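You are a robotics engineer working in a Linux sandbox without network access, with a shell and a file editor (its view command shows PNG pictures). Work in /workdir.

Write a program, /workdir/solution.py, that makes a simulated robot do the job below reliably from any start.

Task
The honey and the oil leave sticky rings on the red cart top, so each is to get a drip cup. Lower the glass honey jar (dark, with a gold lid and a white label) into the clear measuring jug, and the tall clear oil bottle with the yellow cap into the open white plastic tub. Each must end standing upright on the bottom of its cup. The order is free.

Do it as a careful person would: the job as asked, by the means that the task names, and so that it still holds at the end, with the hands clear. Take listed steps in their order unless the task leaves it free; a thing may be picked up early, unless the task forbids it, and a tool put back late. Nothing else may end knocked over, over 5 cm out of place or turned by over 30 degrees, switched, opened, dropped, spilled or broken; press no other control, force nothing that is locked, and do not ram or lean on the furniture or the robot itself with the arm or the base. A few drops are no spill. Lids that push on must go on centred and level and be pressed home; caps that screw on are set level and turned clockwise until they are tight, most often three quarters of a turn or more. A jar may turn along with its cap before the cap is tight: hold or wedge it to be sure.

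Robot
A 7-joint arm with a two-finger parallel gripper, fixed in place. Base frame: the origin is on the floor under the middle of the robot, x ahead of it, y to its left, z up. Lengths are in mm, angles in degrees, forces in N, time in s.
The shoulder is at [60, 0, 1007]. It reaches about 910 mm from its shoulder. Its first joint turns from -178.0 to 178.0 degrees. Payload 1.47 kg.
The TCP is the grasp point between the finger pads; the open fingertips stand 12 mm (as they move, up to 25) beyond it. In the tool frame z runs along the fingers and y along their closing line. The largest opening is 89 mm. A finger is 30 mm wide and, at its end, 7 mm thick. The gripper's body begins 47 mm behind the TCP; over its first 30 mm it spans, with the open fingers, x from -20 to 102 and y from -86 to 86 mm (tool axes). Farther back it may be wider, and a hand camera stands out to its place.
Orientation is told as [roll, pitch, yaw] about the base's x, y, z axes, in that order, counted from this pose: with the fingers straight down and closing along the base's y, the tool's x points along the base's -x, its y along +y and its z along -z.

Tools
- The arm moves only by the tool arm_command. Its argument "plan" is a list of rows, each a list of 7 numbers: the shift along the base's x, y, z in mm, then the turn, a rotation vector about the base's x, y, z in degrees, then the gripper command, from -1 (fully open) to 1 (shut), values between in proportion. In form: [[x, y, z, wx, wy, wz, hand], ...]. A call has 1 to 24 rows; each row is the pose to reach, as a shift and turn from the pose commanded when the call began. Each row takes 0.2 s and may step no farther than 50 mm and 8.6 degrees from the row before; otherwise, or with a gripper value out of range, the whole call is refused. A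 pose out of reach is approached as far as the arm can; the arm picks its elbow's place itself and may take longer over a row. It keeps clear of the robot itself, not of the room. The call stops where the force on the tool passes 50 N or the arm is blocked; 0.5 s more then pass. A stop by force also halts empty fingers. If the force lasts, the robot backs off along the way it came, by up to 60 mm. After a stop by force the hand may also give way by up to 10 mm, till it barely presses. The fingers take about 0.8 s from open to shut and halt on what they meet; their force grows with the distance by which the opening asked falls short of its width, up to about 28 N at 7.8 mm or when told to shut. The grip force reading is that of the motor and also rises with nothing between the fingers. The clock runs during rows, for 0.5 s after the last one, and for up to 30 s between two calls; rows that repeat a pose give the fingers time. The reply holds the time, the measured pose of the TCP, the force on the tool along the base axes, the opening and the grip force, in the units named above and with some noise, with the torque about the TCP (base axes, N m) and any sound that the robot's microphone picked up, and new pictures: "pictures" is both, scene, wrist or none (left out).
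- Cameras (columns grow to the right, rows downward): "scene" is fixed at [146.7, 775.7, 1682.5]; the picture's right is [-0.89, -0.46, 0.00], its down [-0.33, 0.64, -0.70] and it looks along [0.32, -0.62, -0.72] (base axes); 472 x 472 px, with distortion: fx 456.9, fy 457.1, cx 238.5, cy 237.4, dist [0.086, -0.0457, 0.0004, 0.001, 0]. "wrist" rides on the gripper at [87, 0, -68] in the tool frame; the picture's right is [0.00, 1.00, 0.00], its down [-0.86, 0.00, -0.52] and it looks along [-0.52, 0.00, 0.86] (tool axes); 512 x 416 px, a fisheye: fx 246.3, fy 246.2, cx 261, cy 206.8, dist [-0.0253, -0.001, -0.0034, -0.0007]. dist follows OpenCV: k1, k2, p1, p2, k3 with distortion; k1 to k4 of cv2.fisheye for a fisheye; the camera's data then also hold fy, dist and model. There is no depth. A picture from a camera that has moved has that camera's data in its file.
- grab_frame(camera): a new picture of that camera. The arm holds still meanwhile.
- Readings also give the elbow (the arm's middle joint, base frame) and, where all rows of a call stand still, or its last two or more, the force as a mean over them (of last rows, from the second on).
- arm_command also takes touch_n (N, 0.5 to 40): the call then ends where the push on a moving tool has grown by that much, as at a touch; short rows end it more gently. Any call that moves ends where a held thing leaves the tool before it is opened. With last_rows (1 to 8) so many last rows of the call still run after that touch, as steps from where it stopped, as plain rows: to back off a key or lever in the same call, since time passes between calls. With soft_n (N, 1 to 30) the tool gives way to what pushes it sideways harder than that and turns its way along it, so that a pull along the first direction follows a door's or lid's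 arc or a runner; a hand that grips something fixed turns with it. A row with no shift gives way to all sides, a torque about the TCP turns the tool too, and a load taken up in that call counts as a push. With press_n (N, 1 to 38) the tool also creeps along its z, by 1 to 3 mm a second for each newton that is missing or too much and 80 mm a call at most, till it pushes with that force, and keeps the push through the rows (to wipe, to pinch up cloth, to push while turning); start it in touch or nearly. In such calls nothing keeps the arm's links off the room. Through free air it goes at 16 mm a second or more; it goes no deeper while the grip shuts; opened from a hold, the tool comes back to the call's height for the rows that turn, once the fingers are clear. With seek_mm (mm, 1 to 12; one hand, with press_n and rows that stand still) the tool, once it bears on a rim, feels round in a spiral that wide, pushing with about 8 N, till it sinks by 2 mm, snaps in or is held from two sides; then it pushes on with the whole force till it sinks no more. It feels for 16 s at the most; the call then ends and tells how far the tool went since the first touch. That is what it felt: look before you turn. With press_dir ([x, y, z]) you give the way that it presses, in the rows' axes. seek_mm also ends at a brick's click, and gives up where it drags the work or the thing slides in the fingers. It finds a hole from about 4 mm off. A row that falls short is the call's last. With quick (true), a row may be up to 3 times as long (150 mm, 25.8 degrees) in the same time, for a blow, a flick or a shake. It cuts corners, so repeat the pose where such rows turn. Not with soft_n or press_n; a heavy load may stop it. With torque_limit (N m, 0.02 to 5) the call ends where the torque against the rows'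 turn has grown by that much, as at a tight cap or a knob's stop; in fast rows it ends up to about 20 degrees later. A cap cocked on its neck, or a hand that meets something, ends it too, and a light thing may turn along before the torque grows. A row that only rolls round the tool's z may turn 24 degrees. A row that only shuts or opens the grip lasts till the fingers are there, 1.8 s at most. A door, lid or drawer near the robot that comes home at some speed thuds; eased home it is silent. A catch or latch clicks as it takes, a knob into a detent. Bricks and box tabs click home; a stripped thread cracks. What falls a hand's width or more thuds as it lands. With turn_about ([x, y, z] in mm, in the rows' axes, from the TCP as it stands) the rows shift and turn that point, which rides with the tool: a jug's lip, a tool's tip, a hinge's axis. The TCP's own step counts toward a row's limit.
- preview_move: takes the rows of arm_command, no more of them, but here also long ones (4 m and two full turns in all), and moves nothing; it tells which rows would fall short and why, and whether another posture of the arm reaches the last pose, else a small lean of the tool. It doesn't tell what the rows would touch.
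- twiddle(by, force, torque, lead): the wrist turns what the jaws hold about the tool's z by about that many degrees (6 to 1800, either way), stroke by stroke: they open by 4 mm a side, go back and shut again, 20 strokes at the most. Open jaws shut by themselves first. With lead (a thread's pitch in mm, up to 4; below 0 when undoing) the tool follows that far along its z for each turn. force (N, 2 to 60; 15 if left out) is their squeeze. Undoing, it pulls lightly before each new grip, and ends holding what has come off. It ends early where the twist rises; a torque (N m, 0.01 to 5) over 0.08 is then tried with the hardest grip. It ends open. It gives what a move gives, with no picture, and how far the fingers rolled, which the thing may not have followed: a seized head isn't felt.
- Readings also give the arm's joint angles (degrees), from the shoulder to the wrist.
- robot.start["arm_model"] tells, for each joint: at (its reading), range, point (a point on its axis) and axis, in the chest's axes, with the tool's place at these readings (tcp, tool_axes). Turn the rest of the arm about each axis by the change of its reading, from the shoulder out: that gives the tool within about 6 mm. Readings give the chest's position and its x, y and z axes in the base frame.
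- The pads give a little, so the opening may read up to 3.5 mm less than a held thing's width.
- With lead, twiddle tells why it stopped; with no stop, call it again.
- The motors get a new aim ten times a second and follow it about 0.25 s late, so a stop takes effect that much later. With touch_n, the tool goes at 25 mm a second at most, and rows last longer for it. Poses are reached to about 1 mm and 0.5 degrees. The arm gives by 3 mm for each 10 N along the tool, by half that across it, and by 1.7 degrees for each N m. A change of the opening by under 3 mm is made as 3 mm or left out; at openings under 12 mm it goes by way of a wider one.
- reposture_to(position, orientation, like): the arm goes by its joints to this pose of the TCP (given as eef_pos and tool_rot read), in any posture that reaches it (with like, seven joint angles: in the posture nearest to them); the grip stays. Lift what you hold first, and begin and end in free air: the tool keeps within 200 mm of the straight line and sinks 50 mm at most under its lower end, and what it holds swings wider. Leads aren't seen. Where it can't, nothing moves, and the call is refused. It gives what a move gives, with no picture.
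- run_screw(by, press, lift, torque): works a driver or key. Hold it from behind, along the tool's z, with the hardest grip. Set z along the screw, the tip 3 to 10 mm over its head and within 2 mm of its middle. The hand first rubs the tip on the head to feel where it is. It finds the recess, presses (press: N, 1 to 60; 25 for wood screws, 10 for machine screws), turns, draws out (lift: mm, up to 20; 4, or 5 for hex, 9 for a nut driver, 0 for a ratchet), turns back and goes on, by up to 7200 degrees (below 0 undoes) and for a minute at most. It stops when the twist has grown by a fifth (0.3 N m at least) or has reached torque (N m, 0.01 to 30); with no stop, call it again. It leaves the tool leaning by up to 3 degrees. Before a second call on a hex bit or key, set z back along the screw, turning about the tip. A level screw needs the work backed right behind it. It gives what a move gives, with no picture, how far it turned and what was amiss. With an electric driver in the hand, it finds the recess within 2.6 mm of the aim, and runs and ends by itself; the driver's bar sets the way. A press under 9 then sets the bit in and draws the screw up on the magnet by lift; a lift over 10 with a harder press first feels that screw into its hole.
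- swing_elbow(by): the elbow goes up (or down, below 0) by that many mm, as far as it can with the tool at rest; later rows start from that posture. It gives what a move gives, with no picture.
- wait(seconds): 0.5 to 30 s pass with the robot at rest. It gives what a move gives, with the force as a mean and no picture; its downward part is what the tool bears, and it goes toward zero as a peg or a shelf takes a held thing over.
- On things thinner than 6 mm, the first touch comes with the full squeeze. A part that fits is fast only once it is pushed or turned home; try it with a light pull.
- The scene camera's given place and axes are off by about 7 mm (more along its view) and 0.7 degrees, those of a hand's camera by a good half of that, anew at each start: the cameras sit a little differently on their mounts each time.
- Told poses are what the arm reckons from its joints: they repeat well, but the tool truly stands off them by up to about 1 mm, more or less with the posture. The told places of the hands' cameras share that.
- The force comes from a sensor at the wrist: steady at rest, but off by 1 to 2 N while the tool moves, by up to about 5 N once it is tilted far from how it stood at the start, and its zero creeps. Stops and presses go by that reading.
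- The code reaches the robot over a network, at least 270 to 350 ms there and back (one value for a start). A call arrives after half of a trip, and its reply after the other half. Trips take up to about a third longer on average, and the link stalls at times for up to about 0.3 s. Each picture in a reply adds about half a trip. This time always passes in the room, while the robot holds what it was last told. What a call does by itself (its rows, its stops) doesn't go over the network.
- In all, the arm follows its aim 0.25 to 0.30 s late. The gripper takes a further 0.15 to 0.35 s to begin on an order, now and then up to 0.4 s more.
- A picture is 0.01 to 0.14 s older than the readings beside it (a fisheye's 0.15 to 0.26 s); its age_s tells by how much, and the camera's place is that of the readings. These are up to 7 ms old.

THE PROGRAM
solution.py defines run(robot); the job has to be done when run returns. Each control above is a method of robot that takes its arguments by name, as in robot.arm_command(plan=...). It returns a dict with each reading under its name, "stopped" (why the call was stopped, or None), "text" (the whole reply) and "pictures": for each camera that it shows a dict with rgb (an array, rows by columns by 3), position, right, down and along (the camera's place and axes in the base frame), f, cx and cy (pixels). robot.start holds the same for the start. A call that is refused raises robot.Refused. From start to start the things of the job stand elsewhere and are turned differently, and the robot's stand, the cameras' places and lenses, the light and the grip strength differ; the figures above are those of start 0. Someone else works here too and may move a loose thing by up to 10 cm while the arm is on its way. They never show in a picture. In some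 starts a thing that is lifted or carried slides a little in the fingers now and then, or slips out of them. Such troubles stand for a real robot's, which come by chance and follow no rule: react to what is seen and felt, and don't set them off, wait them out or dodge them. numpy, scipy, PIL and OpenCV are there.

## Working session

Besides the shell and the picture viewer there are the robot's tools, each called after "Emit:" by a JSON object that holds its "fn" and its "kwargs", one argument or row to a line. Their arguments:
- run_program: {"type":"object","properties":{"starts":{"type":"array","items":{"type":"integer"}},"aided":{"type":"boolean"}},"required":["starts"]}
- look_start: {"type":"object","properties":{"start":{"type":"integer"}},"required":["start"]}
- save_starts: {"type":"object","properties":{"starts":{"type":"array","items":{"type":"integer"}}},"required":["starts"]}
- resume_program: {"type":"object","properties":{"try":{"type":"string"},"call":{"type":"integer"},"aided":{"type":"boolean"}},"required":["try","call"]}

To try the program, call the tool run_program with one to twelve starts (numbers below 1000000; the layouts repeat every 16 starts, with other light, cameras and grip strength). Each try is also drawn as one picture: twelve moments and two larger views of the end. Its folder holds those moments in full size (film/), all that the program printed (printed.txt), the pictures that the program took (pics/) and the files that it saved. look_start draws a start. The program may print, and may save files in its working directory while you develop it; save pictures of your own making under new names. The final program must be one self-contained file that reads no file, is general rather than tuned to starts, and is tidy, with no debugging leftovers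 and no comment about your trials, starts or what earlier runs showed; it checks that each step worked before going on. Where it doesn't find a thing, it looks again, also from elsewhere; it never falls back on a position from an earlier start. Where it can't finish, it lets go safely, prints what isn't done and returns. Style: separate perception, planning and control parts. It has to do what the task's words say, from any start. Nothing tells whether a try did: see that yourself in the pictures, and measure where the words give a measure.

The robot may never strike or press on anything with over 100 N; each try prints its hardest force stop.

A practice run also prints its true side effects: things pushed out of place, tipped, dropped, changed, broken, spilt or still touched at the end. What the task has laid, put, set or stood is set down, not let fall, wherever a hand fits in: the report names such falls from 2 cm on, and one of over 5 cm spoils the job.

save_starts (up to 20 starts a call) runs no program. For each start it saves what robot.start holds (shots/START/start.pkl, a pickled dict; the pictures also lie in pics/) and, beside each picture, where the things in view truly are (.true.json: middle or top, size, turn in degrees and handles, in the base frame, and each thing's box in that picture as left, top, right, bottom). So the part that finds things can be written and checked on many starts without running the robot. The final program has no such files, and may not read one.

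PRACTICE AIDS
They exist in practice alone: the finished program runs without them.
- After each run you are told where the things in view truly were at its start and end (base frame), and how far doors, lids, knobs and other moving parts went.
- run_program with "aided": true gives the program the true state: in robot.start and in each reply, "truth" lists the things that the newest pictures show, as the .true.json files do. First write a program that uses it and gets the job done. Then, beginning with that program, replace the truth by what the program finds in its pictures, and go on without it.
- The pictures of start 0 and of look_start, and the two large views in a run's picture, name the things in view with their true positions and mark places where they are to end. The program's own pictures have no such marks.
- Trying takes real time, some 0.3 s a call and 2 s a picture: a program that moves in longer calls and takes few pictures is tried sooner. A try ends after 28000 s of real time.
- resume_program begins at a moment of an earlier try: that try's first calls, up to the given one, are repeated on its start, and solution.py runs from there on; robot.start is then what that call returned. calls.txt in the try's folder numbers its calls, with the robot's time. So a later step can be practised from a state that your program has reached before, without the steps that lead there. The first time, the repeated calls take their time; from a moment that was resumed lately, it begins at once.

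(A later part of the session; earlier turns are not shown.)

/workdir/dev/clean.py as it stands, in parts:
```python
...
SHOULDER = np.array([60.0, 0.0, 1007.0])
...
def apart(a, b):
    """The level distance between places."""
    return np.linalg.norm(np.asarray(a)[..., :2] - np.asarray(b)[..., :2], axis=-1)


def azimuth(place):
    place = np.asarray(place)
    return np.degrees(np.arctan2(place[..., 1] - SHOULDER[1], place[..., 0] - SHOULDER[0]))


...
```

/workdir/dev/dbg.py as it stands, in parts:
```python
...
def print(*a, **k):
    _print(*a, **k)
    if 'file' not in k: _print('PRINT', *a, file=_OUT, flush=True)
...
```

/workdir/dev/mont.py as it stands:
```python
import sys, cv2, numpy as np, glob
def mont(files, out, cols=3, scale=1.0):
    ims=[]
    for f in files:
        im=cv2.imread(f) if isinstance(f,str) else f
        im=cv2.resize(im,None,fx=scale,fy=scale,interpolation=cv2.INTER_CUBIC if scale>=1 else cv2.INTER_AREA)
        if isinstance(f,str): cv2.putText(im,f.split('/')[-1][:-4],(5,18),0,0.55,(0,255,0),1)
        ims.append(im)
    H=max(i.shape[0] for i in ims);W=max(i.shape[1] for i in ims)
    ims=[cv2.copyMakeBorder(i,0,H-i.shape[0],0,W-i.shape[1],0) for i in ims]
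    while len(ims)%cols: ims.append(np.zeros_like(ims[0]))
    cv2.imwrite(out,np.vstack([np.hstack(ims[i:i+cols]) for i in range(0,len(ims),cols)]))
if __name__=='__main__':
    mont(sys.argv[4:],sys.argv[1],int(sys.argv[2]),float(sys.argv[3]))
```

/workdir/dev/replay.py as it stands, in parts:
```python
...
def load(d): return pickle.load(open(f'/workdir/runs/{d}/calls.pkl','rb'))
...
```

```bash
cd /workdir; cat dev/p1.py
```

```text
# ======================================================================================
# Perception
# ======================================================================================

class View:
    """One picture, its colour layers and the camera that took it."""

    def __init__(self, picture, mount_error=None):
        self.lens = {key: picture[key] for key in ('f', 'fy', 'cx', 'cy', 'dist', 'model')}
        self.told_at = np.array(picture['position'], float)
        self.told_axes = np.array([picture['right'], picture['down'], picture['along']], float).T
        self.mount_error = np.zeros(6) if mount_error is None else mount_error
        rgb = cv2.GaussianBlur(np.asarray(picture['rgb'], np.float32), (0, 0), 0.6)
        r, g, b = cv2.split(rgb)
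        level = rgb.max(2) + 15.0
        self.red = (r - np.maximum(g, b)) / level
        self.yellow = (np.minimum(r, g) - b) / level
        self.gold = 0.5 * np.log(np.maximum(2.0 * g - 1.5 * b, 0.0) + 25.0)
        self.light = np.log(g + 20.0)
        self.bare_top = cv2.erode((self.red > 0.4).astype(np.float32), cv2.getStructuringElement(cv2.MORPH_ELLIPSE, (7, 7)))
        self.usable = np.ones(g.shape, np.float32)
        if self.lens['model'] == 'fisheye':
            rows, columns = np.indices(g.shape)
            self.usable[np.hypot(columns - self.lens['cx'], rows - self.lens['cy']) > 1.03 * self.lens['f']] = 0.0

    def camera(self, error=None):
        """The camera's place and axes, corrected by its mount's error: a shift and a turn."""
        error = self.mount_error if error is None else error
        twist = Rotation.from_rotvec(error[3:], degrees=True).as_matrix()
        return self.told_at + self.told_axes @ error[:3], self.told_axes @ twist

    def pixels(self, points):
        at, axes = self.camera()
        x, y, z = np.moveaxis((np.asarray(points, float) - at) @ axes, -1, 0)
        k = self.lens['dist']
        if self.lens['model'] == 'fisheye':
            off_axis = np.hypot(x, y) + 1e-9
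            angle = np.minimum(np.arctan2(off_axis, z), 1.5)
            scale = angle * np.polyval([k[3], k[2], k[1], k[0], 1.0], angle ** 2) / off_axis
        else:
            z = np.maximum(z, 1.0)
            scale = np.polyval([k[4], k[1], k[0], 1.0], np.minimum((x * x + y * y) / z ** 2, 1.0)) / z
        return np.stack([self.lens['f'] * scale * x + self.lens['cx'],
                         self.lens['fy'] * scale * y + self.lens['cy']], -1)

    def pixel_size(self, point):
        return np.linalg.norm(self.camera()[0] - point) / self.lens['f']

    def sample(self, points, *layers):
        """Whether the picture shows each of a table of points, and the layers' values there."""
        pixels = self.pixels(points).astype(np.float32)
        seen = cv2.remap(self.usable, pixels, None, cv2.INTER_LINEAR) > 0.99
        return (seen, *(cv2.remap(layer, pixels, None, cv2.INTER_LINEAR, borderMode=cv2.BORDER_REPLICATE)
                        for layer in layers))

    def hide(self, points):
        """Ignore the part of the picture that the convex body of these points covers."""
        cv2.fillConvexPoly(self.usable, cv2.convexHull(np.round(self.pixels(points)).astype(np.int32)), 0.0)

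    def hide_hand(self, pose, gap):
        finger = [(x * half, y, z) for x in np.linspace(-1.0, 1.0, 5)
                  for half, y, z in ((17, 0, 25), (17, 10, 25), (20, 0, -45), (22, 48, -45), (22, 26, -8))]
        for side in (-1, 1):
            self.hide(pose.to_base((np.array(finger) + [0, gap / 2, 0]) * [1, side, 1]))
        self.usable[int(0.87 * len(self.usable)):] = 0.0


def ring_kernel(inner, outer, step):
    """A ring's weights, which sum to 1, and the direction of each cell from its middle."""
    cells = square_grid((0.0, 0.0), np.ceil(outer / step) * step, step)
    distance = np.linalg.norm(cells, axis=-1)
    ring = ((distance >= inner) & (distance <= outer)).astype(np.float32)
    return ring / ring.sum(), np.arctan2(cells[..., 1], cells[..., 0]).astype(np.float32)


def correlate(layer, kernel):
    return cv2.filter2D(layer.astype(np.float32), -1, kernel, borderType=cv2.BORDER_CONSTANT)


def top_scores(view, kind, top, grid):
    """How much each cell looks like the middle of a yellow lid, or of a cup's rim."""
    step = grid[1, 0, 0] - grid[0, 0, 0]
    seen, yellow, light = view.sample(at_height(grid, top), view.yellow, view.light)
    radius = kind.top_radius
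    if kind.weight:
        yellow = np.clip((yellow - 0.08) / 0.15, 0.0, 1.0) * seen
        disc, _ = ring_kernel(0.0, 0.9 * radius, step)
        around, _ = ring_kernel(radius + 8.0, radius + 20.0, step)
        return correlate(yellow, disc) - correlate(yellow, around)
    dx, dy = np.gradient(light)
    slope = np.hypot(dx, dy) + 1e-6
    weight = ndimage.binary_erosion(seen) / (slope * (slope + 0.06))
    ring, direction = ring_kernel(radius - 5.0, radius + 2.0, step)
    score = (correlate(weight * (dx * dx - dy * dy), ring * np.cos(2 * direction))
             + correlate(weight * 2 * dx * dy, ring * np.sin(2 * direction)))
    return 1.5 * score / np.maximum(correlate(seen, ring), 0.6)


@dataclass(eq=False)
class Sighting:
    """The ray from a camera to the middle of a thing's top, in the camera's axes."""
    view: View
    ray: np.ndarray
    top: float
    quality: float
    doubt: float

    def line(self, error=None):
        at, axes = self.view.camera(error)
        return at, axes @ self.ray / np.linalg.norm(self.ray)

    def place(self, error=None):
        at, along = self.line(error)
        return (at + along * (self.top - at[2]) / along[2])[:2]


def edge_slopes(view, kind, outline, top, centre, angles, radii):
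    """How much the top's colour falls off outward per pixel, by angle and radius.

    On the camera's side the outline is the lower edge of the top's skirt.
    """
    layer, skirt = outline
    outward = unit(angles)
    toward_camera = outward[:, :2] @ (view.camera()[0][:2] - centre) > kind.top_radius
    levels = top - np.where(toward_camera, skirt, 0.0)
    points = at_height(centre, 0.0) + radii[:, None] * outward[:, None] + levels[:, None, None] * UP
    seen, values = view.sample(points, getattr(view, layer))
    cells_per_pixel = view.pixel_size(at_height(centre, top)) / (radii[1] - radii[0])
    slopes = -ndimage.gaussian_filter1d(values, 0.6 * cells_per_pixel, axis=1, order=1, mode='nearest')
    return slopes * cells_per_pixel * seen, seen[:, len(radii) // 2]


def colour_fits(view, kind, top, centre):
    inner = 0.0 if kind.weight else 0.5 * kind.top_radius
    seen, red, yellow = view.sample(level_rings(centre, top, inner, 0.85 * kind.top_radius), view.red, view.yellow)
    return (seen.any() and kind.yellowness[0] < np.median(yellow[seen]) < kind.yellowness[1]
            and red[seen].mean() < 0.38)


def fit_outline(view, kind, outline, top, guess):
    angles = np.arange(0.0, 360.0, 4.0)
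    design = np.column_stack([unit(angles)[:, :2], np.ones(len(angles))])
    centre = np.array(guess[:2], float)
    pixel = view.pixel_size(at_height(centre, top))
    tolerance = 0.4 + 0.4 * pixel
    for span in np.array([4.0, 2.5, 2.5]) + 2.0 * pixel:
        offsets = np.linspace(-span, span, 61)
        slopes, seen = edge_slopes(view, kind, outline, top, centre, angles, kind.top_radius + offsets)
        edge = offsets[slopes.argmax(1)]
        found = seen & (slopes.max(1) > 0.02) & (np.abs(edge) < 0.9 * span)
        if found.mean() < 0.35:
            return None
        fit = np.zeros(3)
        for scale in (4.0, 2.0, 1.5, 1.0, 1.0):
            weights = found / (1.0 + ((edge - design @ fit) / (scale * tolerance)) ** 2)
            fit = np.linalg.lstsq(design * weights[:, None], edge * weights, rcond=None)[0]
        centre += fit[:2]
    on_circle = np.mean(found & (np.abs(edge - design @ fit) < 1.5 * tolerance))
    quality = on_circle / max(seen.mean(), 0.7)
    if quality < 0.48 or abs(fit[2]) > 3.0 or not colour_fits(view, kind, top, centre):
        return None
    at, axes = view.camera()
    ray = at_height(centre, top) - at
    slant = np.linalg.norm(ray) / abs(ray[2])
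    return Sighting(view, ray @ axes, top, quality, (0.3 + 0.25 * pixel * slant ** 2) / on_circle ** 1.5)


def fit_top(view, kind, top, guess):
    """Fit the outline of a thing's top near a guess; None if the view shows no such outline."""
    fits = (fit_outline(view, kind, outline, top, guess) for outline in kind.outlines)
    return max(filter(None, fits), key=lambda sighting: sighting.quality, default=None)


def sight(view, kind, top, around, reach):
    """Everything within reach of a place that looks, in this view, like the top of this kind."""
    grid = square_grid(around, reach + kind.top_radius + 20.0, 3.0)
    score = top_scores(view, kind, top, grid) * (apart(grid, around) <= reach)
    peaks = (score > 0.3) & (score == ndimage.maximum_filter(score, 9))
    sightings = []
    for guess in grid[peaks][np.argsort(-score[peaks])[:12]]:
        sighting = fit_top(view, kind, top, guess)
        if sighting and all(apart(sighting.place(), other.place()) > 10.0 for other in sightings):
            sightings.append(sighting)
    return sightings


def stands_on_cart(sighting, kind):
    foot = level_rings(sighting.place(), CART_TOP, kind.body_radius, kind.body_radius + 60.0)
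    seen, red = sighting.view.sample(foot, sighting.view.red)
    return np.sum(seen & (red > 0.3)) > 0.15 * seen.sum()


class Track:
    """The sightings of one thing at one place."""

    def __init__(self, sightings):
        self.sightings = list(sightings)

    def place(self, error=None):
        return np.average([s.place(error) for s in self.sightings], axis=0,
                          weights=[s.doubt ** -2 for s in self.sightings])

    def misfits(self, error):
        place = self.place(error)
        return np.concatenate([(s.place(error) - place) / s.doubt for s in self.sightings])

    def crossing(self):
        """The point nearest to all rays, which owes nothing to the height that the top should have."""
        lines = [(at, (np.eye(3) - np.outer(along, along)) / s.doubt ** 2)
                 for s in self.sightings for at, along in [s.line()]]
        return np.linalg.lstsq(sum(across for _, across in lines), sum(across @ at for at, across in lines),
                               rcond=None)[0]


def best_track(views, kind, top, around, reach, on_cart=True):
    """The place at which the views best agree to see this kind; None if no two do."""
    sightings = [s for view in views for s in sight(view, kind, top, around, reach)
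                 if not on_cart or stands_on_cart(s, kind)]
    best, best_support = None, 0.09
    for seed in sightings:
        track = Track(s for s in sightings if apart(s.place(), seed.place()) < 6.0 + min(s.doubt + seed.doubt, 10.0))
        outline = level_rings(track.place(), top, 0.0, kind.top_radius)
        witnesses = sum(view.sample(outline)[0].mean() > 0.9 for view in views)
        support = (sum(s.quality ** 2 * np.exp(-0.1 * s.doubt) for s in track.sightings)
                   / (max(witnesses, len(track.sightings)) + 2.0))
        if len(track.sightings) >= 2 and support > best_support:
            best, best_support = track, support
    return best


def spout_direction(track):
    """The direction in which the jug's rim bulges out to its spout."""
    angles = np.arange(0.0, 360.0, 2.0)
    offsets = np.arange(-4.0, 20.0, 0.5)
    beside = np.arange(-SPOUT_HALF_ANGLE, SPOUT_HALF_ANGLE + 1.0, 2.0)
    bulge = np.searchsorted(offsets, SPOUT_LENGTH * np.cos(np.radians(90.0 * beside / SPOUT_HALF_ANGLE)) ** 2 - 0.25)
    rows = (np.arange(len(angles))[:, None] + (beside / 2).astype(int)) % len(angles)
    score = np.zeros(len(angles))
    for s in track.sightings:
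        slopes, _ = edge_slopes(s.view, JUG, JUG.outlines[0], s.top, s.place(), angles, JUG.top_radius + offsets)
        edges = ndimage.maximum_filter1d(np.clip(slopes, 0.0, 0.15), 3, axis=1)
        score += (edges[rows, bulge] - edges[rows, bulge[0]]).mean(1) / s.doubt
    return angles[score.argmax()]


def cart_azimuths(views):
    """The range of azimuths in which these views show the red top within the arm's reach."""
    grid = square_grid(SHOULDER, 800.0, 10.0)
    red = np.any([seen & (bare > 0.9) for view in views
                  for seen, bare in [view.sample(at_height(grid, CART_TOP), view.bare_top)]], axis=0)
    red = ndimage.binary_opening(red, iterations=2) & (apart(grid, SHOULDER) < 760.0)
    return np.percentile(azimuth(grid[red]), [2.0, 99.0]) if red.sum() > 100 else None


class Clutter:
    """The room over the cart that no picture shows to be empty.

    A ray that ends on the red top has passed through air. What no such ray crosses counts as
    solid up to the height of the cooking gear, and so does all that lies under its low parts.
    """
    STEP, LOW, GEAR_TOP = 10.0, 1015.0, 1085.0

    def __init__(self, views):
        self.grid = square_grid(SHOULDER, 1000.0, self.STEP)
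        self.levels = np.arange(CART_TOP + 15.0, 1200.0, self.STEP)
        votes = sum(self.red_behind(view, CART_TOP)[1] for view in views)
        sure = ndimage.binary_opening(votes >= 2, iterations=2)
        self.bare = ndimage.binary_closing((votes >= 1) & ndimage.binary_dilation(sure, iterations=5))
        cart = np.zeros(self.bare.shape, np.uint8)
        if self.bare.any():
            cv2.fillConvexPoly(cart, cv2.convexHull(cv2.findNonZero(self.bare.astype(np.uint8))), 1)
        self.inland = cv2.erode(cart, np.ones((5, 5)))
        covered = ~ndimage.binary_dilation(self.bare, iterations=3)
        self.solid = np.zeros((*cart.shape, len(self.levels)), bool)
        for k, z in enumerate(self.levels[self.levels <= self.GEAR_TOP]):
            blocked, empty = np.any([self.red_behind(view, z, self.inland) for view in views], axis=0)
            self.solid[..., k] = (cart > 0) & ~empty & (blocked | covered)
        low = self.levels <= self.LOW
        self.solid[..., low] = np.logical_or.accumulate(self.solid[..., low][..., ::-1], axis=-1)[..., ::-1]

    def red_behind(self, view, z, cart=None):
        """The cells at this height whose rays should end on the cart, and those that end on red."""
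        seen, bare = view.sample(at_height(self.grid, z), view.bare_top)
        red = seen & (bare > 0.9)
        if cart is not None:
            at, _ = view.camera()
            ends = at[:2] + (self.grid - at[:2]) * (at[2] - CART_TOP) / max(at[2] - z, 1.0)
            cells = ((ends - self.grid[0, 0]) / self.STEP)[..., ::-1].astype(np.float32)
            seen &= cv2.remap(cart, cells, None, cv2.INTER_NEAREST) > 0
        return seen, red


class Scene:
    """Where the things stand. All sightings together also calibrate the hand camera's mount."""
    MOUNT_DOUBT = np.array([3.0, 3.0, 4.0, 0.35, 0.35, 0.35])

    def __init__(self):
        self.mount_error = np.zeros(6)
        self.views, self.tracks = [], []
        self.current = {}       # the track of each thing that has been seen where it now stands
        self.expected = {}      # where the hand has left the things not seen since

    def place(self, kind):
        return self.current[kind].place() if kind in self.current else self.expected.get(kind)

    def expect(self, kind, place):
        """Drop what was seen of a thing: it should now be at this place, or anywhere if that is None."""
        self.current.pop(kind, None)
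        self.expected[kind] = place

    def at_cup(self, kind):
        place, cup = self.place(kind), self.place(CUP_OF[kind])
        return place is not None and cup is not None and apart(place, cup) < CUP_OF[kind].top_radius

    def add_view(self, picture, pose, gap, held_points=None):
        view = View(picture, self.mount_error)
        view.hide_hand(pose, gap)
        if held_points is not None:
            view.hide(held_points)
        self.views.append(view)
        return view

    def calibrate(self):
        def misfits(error):
            return np.concatenate([error / self.MOUNT_DOUBT] + [track.misfits(error) for track in self.tracks])
        self.mount_error[:] = optimize.least_squares(misfits, self.mount_error, loss='soft_l1', max_nfev=12).x

    def adopt(self, kind, track):
        self.current[kind] = track
        self.tracks.append(track)
        self.calibrate()

    def find(self, kind, views, around=SHOULDER, reach=880.0):
        """Look for a thing on the cart afresh."""
        track = best_track(views, kind, CART_TOP + kind.height, around, reach)
        if track:
            self.adopt(kind, track)
        return track is not None

    def confirm(self, kind, view):
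        """Whether the view shows the thing about where it was; if so, its place is refined."""
        if kind not in self.current:
            return False
        track = self.current[kind]
        top, place = track.sightings[0].top, track.place()
        sightings = [s for s in (fit_top(view, kind, top, place), *sight(view, kind, top, place, 12.0)) if s]
        if not sightings:
            return False
        sighting = min(sightings, key=lambda s: s.doubt)
        track.sightings.append(sighting)
        self.calibrate()
        if apart(sighting.place(), track.place()) > 2.0 + 2.0 * sighting.doubt:
            self.adopt(kind, Track([track.sightings.pop()]))
        return True
```

```bash
cd /workdir; ls runs; cat dev/replay.py; grep -rl preview_move runs/*/calls.txt | head
```

```text
003_start1
004_start1
005_start1
006_start1
007_start100
007_start101
007_start102
007_start103
007_start96
007_start97
007_start98
007_start99
008_start99
009_start100
009_start101
009_start102
009_start103
009_start104
009_start96
009_start97
009_start98
010_start105
010_start106
010_start108
010_start109
010_start110
010_start111
010_start27
010_start5019
011_start17
012_start11
012_start112
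012_start114
012_start115
012_start116
012_start118
012_start122
012_start126
013_start11
013_start114
013_start118
013_start122
013_start126
import pickle,sys,numpy as np,cv2
sys.path.insert(0,'/workdir/dev')
from clean import *
import clean
from mont import mont
def load(d): return pickle.load(open(f'/workdir/runs/{d}/calls.pkl','rb'))
def pose_of(r): return Pose(np.array(r['eef_pos'],float),Rotation.from_euler('xyz',r['tool_rot'],degrees=True).as_matrix()@FINGERS_DOWN)
def last_reading(L,i):
    while 'eef_pos' not in L[i][2]: i-=1
    return L[i][2]
def pic(L,i): return L[i][2]['pictures']['wrist']
def bgr(L,i): return np.ascontiguousarray(np.asarray(pic(L,i)['rgb'])[...,::-1].astype(np.uint8))
def view(L,i,err=None):
    r=last_reading(L,i); v=View(pic(L,i),err); v.hide_hand(pose_of(r),r['finger_gap']); return v
def truth(L,i,name):
    while True:
        for t in L[i][2].get('truth',[]) or []:
            if t['name']==name: return np.array(t['centre'],float),t['yaw']
        i-=1
runs/003_start1/calls.txt
```

```bash
cd /workdir; d=$(ls -d runs/013_start*11); d=$(ls -d runs/013_start11* | head -1); echo $d; grep -n "plan_cap" $d/trace.txt; awk '/plan_cap/{f=1} f' $d/trace.txt | cut -c1-190 | head -70
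```

```text
runs/013_start11
306:<< plan_cap_grasp [634.3  22.7] [337.7 -10.6] -> Grasp([634.3  22.7] sw=0 lean=45) 
360:<< plan_cap_grasp [636.2  19.7] [337.7 -10.6] -> Grasp([636.2  19.7] sw=0 lean=45) 
<< plan_cap_grasp [634.3  22.7] [337.7 -10.6] -> Grasp([634.3  22.7] sw=0 lean=45) 
>> pick  Grasp([634.3  22.7] sw=0 lean=45)
   #181 arm_command n=6 t=332.1 p=[547.2, 19.6, 1208.6] F=[-0.2, 1.5, 0.3] gap=88.8 q=[-34, -32, 27, 123, 28, 43, -19] ez=1280 
   #182 arm_command n=3 t=334.0 p=[547.4, 19.0, 1208.6] F=[-0.4, 1.3, 0.1] gap=70.1 q=[-34, -32, 27, 123, 28, 43, -20] ez=1280 
   #183 grab_frame {'camera': 'wrist'}
<< confirm  oil bottle  -> True [634.4  22.7] last [634.6  22.7] q=0.96 d=0.58 n=9
   #184 arm_command n=10 t=337.5 p=[583.4, 20.8, 1173.0] F=[-0.2, 1.6, 0.1] gap=70.1 q=[-35, -25, 32, 124, 26, 35, -19] ez=1292 
   #185 grab_frame {'camera': 'wrist'}
<< confirm  oil bottle  -> True [634.6  22.9] last [635.   23.3] q=0.96 d=0.51 n=10
   #186 arm_command n=12 t=341.4 p=[625.3, 23.0, 1131.8] F=[-0.4, 1.7, 0.5] gap=70.1 q=[-38, -15, 38, 122, 21, 26, -15] ez=1301 
   #187 grab_frame {'camera': 'wrist'}
<< confirm  oil bottle  -> True [634.7  23. ] last [634.7  23.2] q=0.96 d=0.45 n=11
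   #188 wait n=0 t=343.3 p=[625.1, 23.0, 1131.9] F=[-0.3, 1.6, 0.5] gap=70.1 q=[-38, -15, 38, 123, 21, 26, -15] ez=1301 
   #189 arm_command n=3 t=345.4 p=[625.3, 23.1, 1132.3] F=[-0.5, 3.0, 0.8] gap=31.7 q=[-38, -15, 38, 122, 21, 26, -15] ez=1301 
      TRUTH bot [635.0, 22.0, 1009.0, -150.0] [82.0, 82.0, 265.0]
   #190 arm_command n=4 t=347.8 p=[625.7, 21.4, 1148.2] F=[-0.1, 1.3, -9.1] gap=31.7 q=[-38, -16, 37, 120, 20, 28, -14] ez=1300 
   #191 wait n=0 t=349.2 p=[624.9, 21.8, 1149.2] F=[-0.5, 1.4, -9.3] gap=31.7 q=[-38, -16, 37, 120, 20, 28, -14] ez=1300 
      TRUTH bot [638.0, 25.0, 994.0, -153.0] [82.0, 82.0, 265.0]
   #192 arm_command n=16 t=351.7 p=[625.4, 21.3, 1226.0] F=[-0.3, 1.6, 0.1] gap=0.0 q=[-41, -16, 37, 108, 19, 40, -12] ez=1300 stopped in row 9: the held thing left the tool; the commanded p
PRINT Starting afresh with the oil bottle: the arm stopped: stopped in row 9: the held thing left the tool; the commanded pose is now the measured one.
>> recover 
>> let_go 
      TRUTH bot [635.0, 21.0, 993.0, -153.0] [82.0, 82.0, 265.0]
   #193 arm_command n=3 t=355.0 p=[625.1, 21.7, 1225.1] F=[-0.2, 1.7, 0.0] gap=70.1 q=[-41, -16, 37, 108, 19, 40, -12] ez=1300 
   #194 arm_command n=3 t=357.1 p=[625.1, 21.7, 1225.2] F=[-0.3, 1.6, 0.1] gap=88.8 q=[-41, -16, 37, 108, 19, 40, -12] ez=1300 
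<< let_go -> None 
<< recover -> None 
>> locate  white tub
   #195 arm_command n=13 t=360.5 p=[322.4, 96.9, 1200.2] F=[-0.4, 1.8, -0.2] gap=88.8 q=[-13, -65, 12, 135, 26, 77, -24] ez=1178 
   #196 grab_frame {'camera': 'wrist'}
   #197 arm_command n=6 t=363.2 p=[339.9, -10.6, 1199.4] F=[-0.2, 1.2, 0.2] gap=88.8 q=[-22, -63, 7, 136, 16, 73, -15] ez=1187 
   #198 grab_frame {'camera': 'wrist'}
   #199 arm_command n=6 t=365.9 p=[313.9, -117.2, 1200.3] F=[-0.3, 0.8, 0.1] gap=88.8 q=[-27, -62, 1, 136, 2, 71, -2] ez=1193 
   #200 grab_frame {'camera': 'wrist'}
<< confirm  white tub  -> True [337.7 -10.6] last [338.  -10.6] q=0.92 d=1.39 n=8
<< confirm  white tub  -> True [337.7 -10.6] last [337.7 -10.6] q=0.96 d=0.71 n=9
<< confirm  white tub  -> True [337.7 -10.6] last [337.7 -10.7] q=0.67 d=2.25 n=10
<< locate -> None 
>> locate  oil bottle
   #201 arm_command n=8 t=369.1 p=[487.8, -93.0, 1249.3] F=[-0.3, 0.9, 0.0] gap=88.8 q=[-21, -29, 6, 112, 5, 62, -4] ez=1288 
   #202 grab_frame {'camera': 'wrist'}
   #203 arm_command n=6 t=371.8 p=[536.2, 18.0, 1249.3] F=[-0.6, 1.7, 0.2] gap=88.8 q=[-14, -23, 12, 107, 7, 61, -5] ez=1297 
   #204 grab_frame {'camera': 'wrist'}
   #205 arm_command n=6 t=374.4 p=[478.5, 124.8, 1248.1] F=[0.1, 1.5, 0.2] gap=88.8 q=[-7, -31, 16, 112, 14, 63, -11] ez=1284 
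   #206 grab_frame {'camera': 'wrist'}
<< confirm  oil bottle  -> False 
<< confirm  oil bottle  -> False 
<< confirm  oil bottle  -> False 
   #207 arm_command n=4 t=376.7 p=[492.1, 65.2, 1249.3] F=[-0.4, 1.6, -0.2] gap=88.8 q=[-11, -30, 13, 112, 12, 64, -8] ez=1286 
   #208 grab_frame {'camera': 'wrist'}
   #209 arm_command n=5 t=379.0 p=[495.2, -33.8, 1248.6] F=[-0.3, 1.5, 0.0] gap=88.8 q=[-17, -30, 8, 113, 7, 62, -5] ez=1287 
   #210 grab_frame {'camera': 'wrist'}
<< best_track (   ) oil bottle 1129.0 [636.5  21.4] 170.0 -> Track([636.2  19.7] n=4 z=1129.1 q=[0.96, 0.8, 0.54, 0.97]) 
<< locate -> None 
<< plan_cap_grasp [636.2  19.7] [337.7 -10.6] -> Grasp([636.2  19.7] sw=0 lean=45) 
>> pick  Grasp([636.2  19.7] sw=0 lean=45)
   #211 arm_command n=4 t=381.4 p=[549.8, 16.8, 1208.4] F=[-0.6, 1.8, 0.1] gap=88.8 q=[-13, -28, 12, 123, 11, 39, -8] ez=1290 
   #212 arm_command n=3 t=383.2 p=[549.5, 16.7, 1208.9] F=[-0.4, 2.0, -0.1] gap=70.1 q=[-13, -28, 12, 124, 11, 39, -8] ez=1290 
   #213 grab_frame {'camera': 'wrist'}
<< confirm  oil bottle  -> True [636.3  19.6] last [636.5  19.4] q=0.98 d=0.56 n=5
   #214 arm_command n=10 t=386.8 p=[584.7, 18.1, 1174.3] F=[-0.4, 1.8, 0.1] gap=70.1 q=[-13, -21, 13, 124, 11, 32, -8] ez=1299 
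   #215 grab_frame {'camera': 'wrist'}
<< confirm  oil bottle  -> True [636.3  19.7] last [636.2  19.9] q=0.94 d=0.52 n=6
   #216 arm_command n=13 t=390.8 p=[627.7, 19.3, 1131.6] F=[-0.4, 2.0, 0.4] gap=70.1 q=[-14, -12, 15, 123, 7, 24, -5] ez=1304 
   #217 grab_frame {'camera': 'wrist'}
<< confirm  oil bottle  -> True [636.2  19.8] last [636.1  19.9] q=0.98 d=0.43 n=7
   #218 wait n=0 t=392.9 p=[627.3, 19.0, 1131.3] F=[-0.4, 1.7, 0.4] gap=70.1 q=[-14, -12, 15, 123, 7, 23, -5] ez=1304 
   #219 arm_command n=3 t=395.2 p=[627.2, 19.8, 1131.7] F=[-0.1, 2.9, 2.9] gap=31.7 q=[-14, -12, 15, 123, 7, 23, -5] ez=1304 
      TRUTH bot [634.0, 20.0, 1009.0, -153.0] [82.0, 82.0, 265.0]
   #220 arm_command n=4 t=397.7 p=[627.2, 18.5, 1147.9] F=[-0.3, 1.8, -9.5] gap=31.7 q=[-14, -12, 15, 120, 7, 27, -5] ez=1304 
```

```bash
cd /workdir; d=runs/013_start11; awk 'NR>=385' $d/trace.txt | cut -c1-190 | head -50; grep preview runs/003_start1/calls.txt | head -3; grep -i -A6 "preview" runs/003_start1/printed.txt | head -30
```

```text
   #226 grab_frame {'camera': 'wrist'}
<< confirm  white tub  -> True [337.7 -10.6] last [337.8 -10.8] q=0.89 d=1.80 n=11
<< sight_cup -> None 
      TRUTH bot [337.0, -10.0, 1152.0, -156.0] [82.0, 82.0, 265.0]
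   #227 arm_command n=11 t=415.7 p=[328.8, -10.3, 1291.1] F=[-0.3, 2.1, -9.3] gap=31.7 q=[-21, -62, 5, 125, 16, 73, -14] ez=1189 
>> lower 
      TRUTH bot [337.0, -10.0, 1036.0, -156.0] [82.0, 82.0, 265.0]
   #228 arm_command n=24 t=421.5 p=[328.4, -10.5, 1174.9] F=[-0.4, 1.5, -9.1] gap=31.7 q=[-19, -76, 6, 150, 17, 62, -15] ez=1128 
      TRUTH bot [337.0, -9.0, 1026.0, -156.0] [82.0, 82.0, 265.0]
   #229 arm_command n=2 t=422.8 p=[328.7, -10.2, 1165.2] F=[-0.1, 1.6, -8.8] gap=31.7 q=[-19, -77, 6, 152, 18, 62, -15] ez=1123 
      TRUTH bot [337.0, -10.0, 998.0, -156.0] [82.0, 82.0, 265.0]
   #230 arm_command n=24 t=428.5 p=[329.2, -10.6, 1137.3] F=[-0.3, 1.6, -8.9] gap=31.7 q=[-18, -80, 7, 157, 18, 59, -16] ez=1108 
   #231 arm_command n=10 t=430.4 p=[328.2, -9.9, 1135.5] F=[-0.4, 2.3, -5.9] gap=31.7 q=[-18, -81, 7, 157, 18, 59, -16] ez=1106 stopped in row 5: the force on the tool changed by as much as 
<< lower -> True 
>> let_go 
   #232 arm_command n=3 t=432.4 p=[328.2, -10.0, 1135.5] F=[0.1, 1.7, 0.3] gap=69.6 q=[-18, -81, 7, 157, 18, 59, -15] ez=1106 
   #233 arm_command n=10 t=435.4 p=[254.5, -7.3, 1208.7] F=[-0.4, 1.6, 0.3] gap=69.6 q=[-19, -85, 1, 143, 13, 78, -14] ez=1085 
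   #234 swing_elbow n=0 t=438.3 p=[254.9, -6.9, 1209.0] F=[-0.2, 1.7, 0.4] gap=69.6 q=[102, -84, 3, 135, -55, 127, 69] ez=1087 
   #235 arm_command n=3 t=440.4 p=[254.6, -7.2, 1208.9] F=[-0.2, 1.6, 0.2] gap=88.8 q=[102, -84, 3, 135, -54, 127, 69] ez=1088 
<< let_go -> None 
>> stands_in_cup  oil bottle
   #236 arm_command n=7 t=442.7 p=[305.7, -134.7, 1249.0] F=[0.1, 1.0, 0.6] gap=88.8 q=[91, -77, -9, 116, -68, 137, 66] ez=1125 
   #237 swing_elbow n=0 t=444.9 p=[306.2, -134.4, 1249.2] F=[-0.1, 0.8, 0.5] gap=88.8 q=[20, -61, -14, 123, -33, 88, 31] ez=1193 
   #238 grab_frame {'camera': 'wrist'}
   #239 arm_command n=7 t=447.8 p=[339.5, -10.0, 1249.2] F=[0.0, 1.1, 0.1] gap=88.8 q=[33, -59, -11, 124, -24, 82, 23] ez=1200 
   #240 grab_frame {'camera': 'wrist'}
   #241 arm_command n=7 t=450.6 p=[314.8, 115.6, 1249.1] F=[-0.3, 1.6, 0.0] gap=88.8 q=[46, -58, -7, 125, -16, 79, 14] ez=1208 
   #242 grab_frame {'camera': 'wrist'}
<< best_track (  ) oil bottle 1133.0 [337.4 -10.2] 140.0 -> None 
<< stands_in_cup -> False 
>> locate  white tub
   #243 arm_command n=3 t=452.6 p=[322.5, 96.7, 1199.9] F=[-0.5, 1.9, -0.1] gap=88.8 q=[44, -63, -9, 135, -18, 74, 17] ez=1185 
   #244 grab_frame {'camera': 'wrist'}
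   #245 arm_command n=6 t=455.3 p=[339.6, -10.3, 1199.7] F=[-0.1, 0.9, -0.1] gap=88.8 q=[32, -65, -12, 135, -26, 77, 24] ez=1179 
   #246 grab_frame {'camera': 'wrist'}
   #247 arm_command n=6 t=457.9 p=[314.6, -117.1, 1200.2] F=[0.1, 1.0, 0.3] gap=88.8 q=[19, -67, -14, 134, -33, 81, 31] ez=1170 
   #248 grab_frame {'camera': 'wrist'}
<< confirm  white tub  -> True [337.7 -10.5] last [338.2 -10.2] q=0.84 d=1.59 n=12
<< confirm  white tub  -> True [337.8 -10.5] last [338.2 -10.4] q=0.64 d=1.27 n=13
<< confirm  white tub  -> True [337.8 -10.5] last [337.8 -10.9] q=0.65 d=2.33 n=14
<< locate -> None 
>> locate  oil bottle
>> survey  (oil bottle)
   #249 arm_command n=8 t=461.2 p=[346.6, 45.7, 1280.0] F=[-0.1, 1.5, 0.3] gap=88.8 q=[37, -62, -8, 127, -24, 71, 20] ez=1191 
   #250 grab_frame {'camera': 'wrist'}
   #251 arm_command n=6 t=463.9 p=[349.2, -23.7, 1279.7] F=[-0.4, 1.2, -0.3] gap=88.8 q=[32, -50, -12, 112, -22, 89, 21] ez=1234 
   #252 grab_frame {'camera': 'wrist'}
   #253 arm_command n=6 t=466.5 p=[335.2, -90.9, 1280.4] F=[-0.4, 1.5, 0.2] gap=88.8 q=[24, -64, -11, 126, -34, 76, 29] ez=1182 
   #254 grab_frame {'camera': 'wrist'}
   #255 arm_command n=6 t=469.2 p=[306.1, -153.3, 1279.6] F=[-0.1, 0.4, 0.4] gap=88.8 q=[17, -52, -15, 111, -30, 94, 28] ez=1226 
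5 6.3 s preview_move
```

```bash
cd /workdir; cat > dev/lay.py <<'E'
import json,glob,numpy as np,sys
sys.path.insert(0,'/workdir/dev')
from clean import *
N={'honey jar': 'jar', 'measuring jug': 'jug', 'water tub': 'tub', 'sunflower oil bottle': 'bot'}
for s in range(16):
    s2=s
    fs=glob.glob(f'/workdir/shots/{s2}/**/*.true.json',recursive=True)
    o={}
    for f in fs:
        j=json.load(open(f)); 
        for t in (j if isinstance(j,list) else j.get('things',j.get('truth',[]))):
            if t['name'] in N: o[N[t['name']]]=np.array(t['centre'])
    print(s,' '.join(f"{k}: r{apart(v,SHOULDER):.0f} a{azimuth(v):.0f}" for k,v in sorted(o.items())))
E
python dev/lay.py
```

```text
0 bot: r714 a56 jar: r539 a5 jug: r361 a17 tub: r503 a47
1 bot: r620 a62 jar: r457 a1 jug: r320 a15 tub: r426 a56
2 bot: r603 a55 jar: r496 a-15 jug: r382 a16 tub: r296 a63
3 bot: r629 a53 jar: r640 a-5 jug: r413 a25 tub: r407 a55
4 bot: r571 a52 jar: r697 a-6 jug: r343 a30 tub: r401 a60
5 bot: r569 a59 jar: r492 a0 jug: r321 a22 tub: r333 a61
6 bot: r647 a54 jar: r522 a10 jug: r395 a26 tub: r366 a52
7 bot: r671 a55 jar: r491 a-6 jug: r449 a27 tub: r487 a53
8 bot: r559 a55 jar: r562 a-16 jug: r427 a15 tub: r373 a57
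9 bot: r497 a54 jar: r539 a-16 jug: r369 a24 tub: r295 a58
10 bot: r713 a54 jar: r609 a-15 jug: r427 a21 tub: r503 a55
11 bot: r575 a2 jar: r737 a-63 jug: r342 a-36 tub: r277 a-2
12 bot: r618 a53 jar: r534 a-7 jug: r369 a33 tub: r399 a63
13 bot: r641 a54 jar: r486 a-7 jug: r387 a15 tub: r403 a50
14 bot: r654 a60 jar: r640 a-8 jug: r335 a27 tub: r352 a63
15 bot: r565 a54 jar: r512 a3 jug: r351 a25 tub: r408 a58
```

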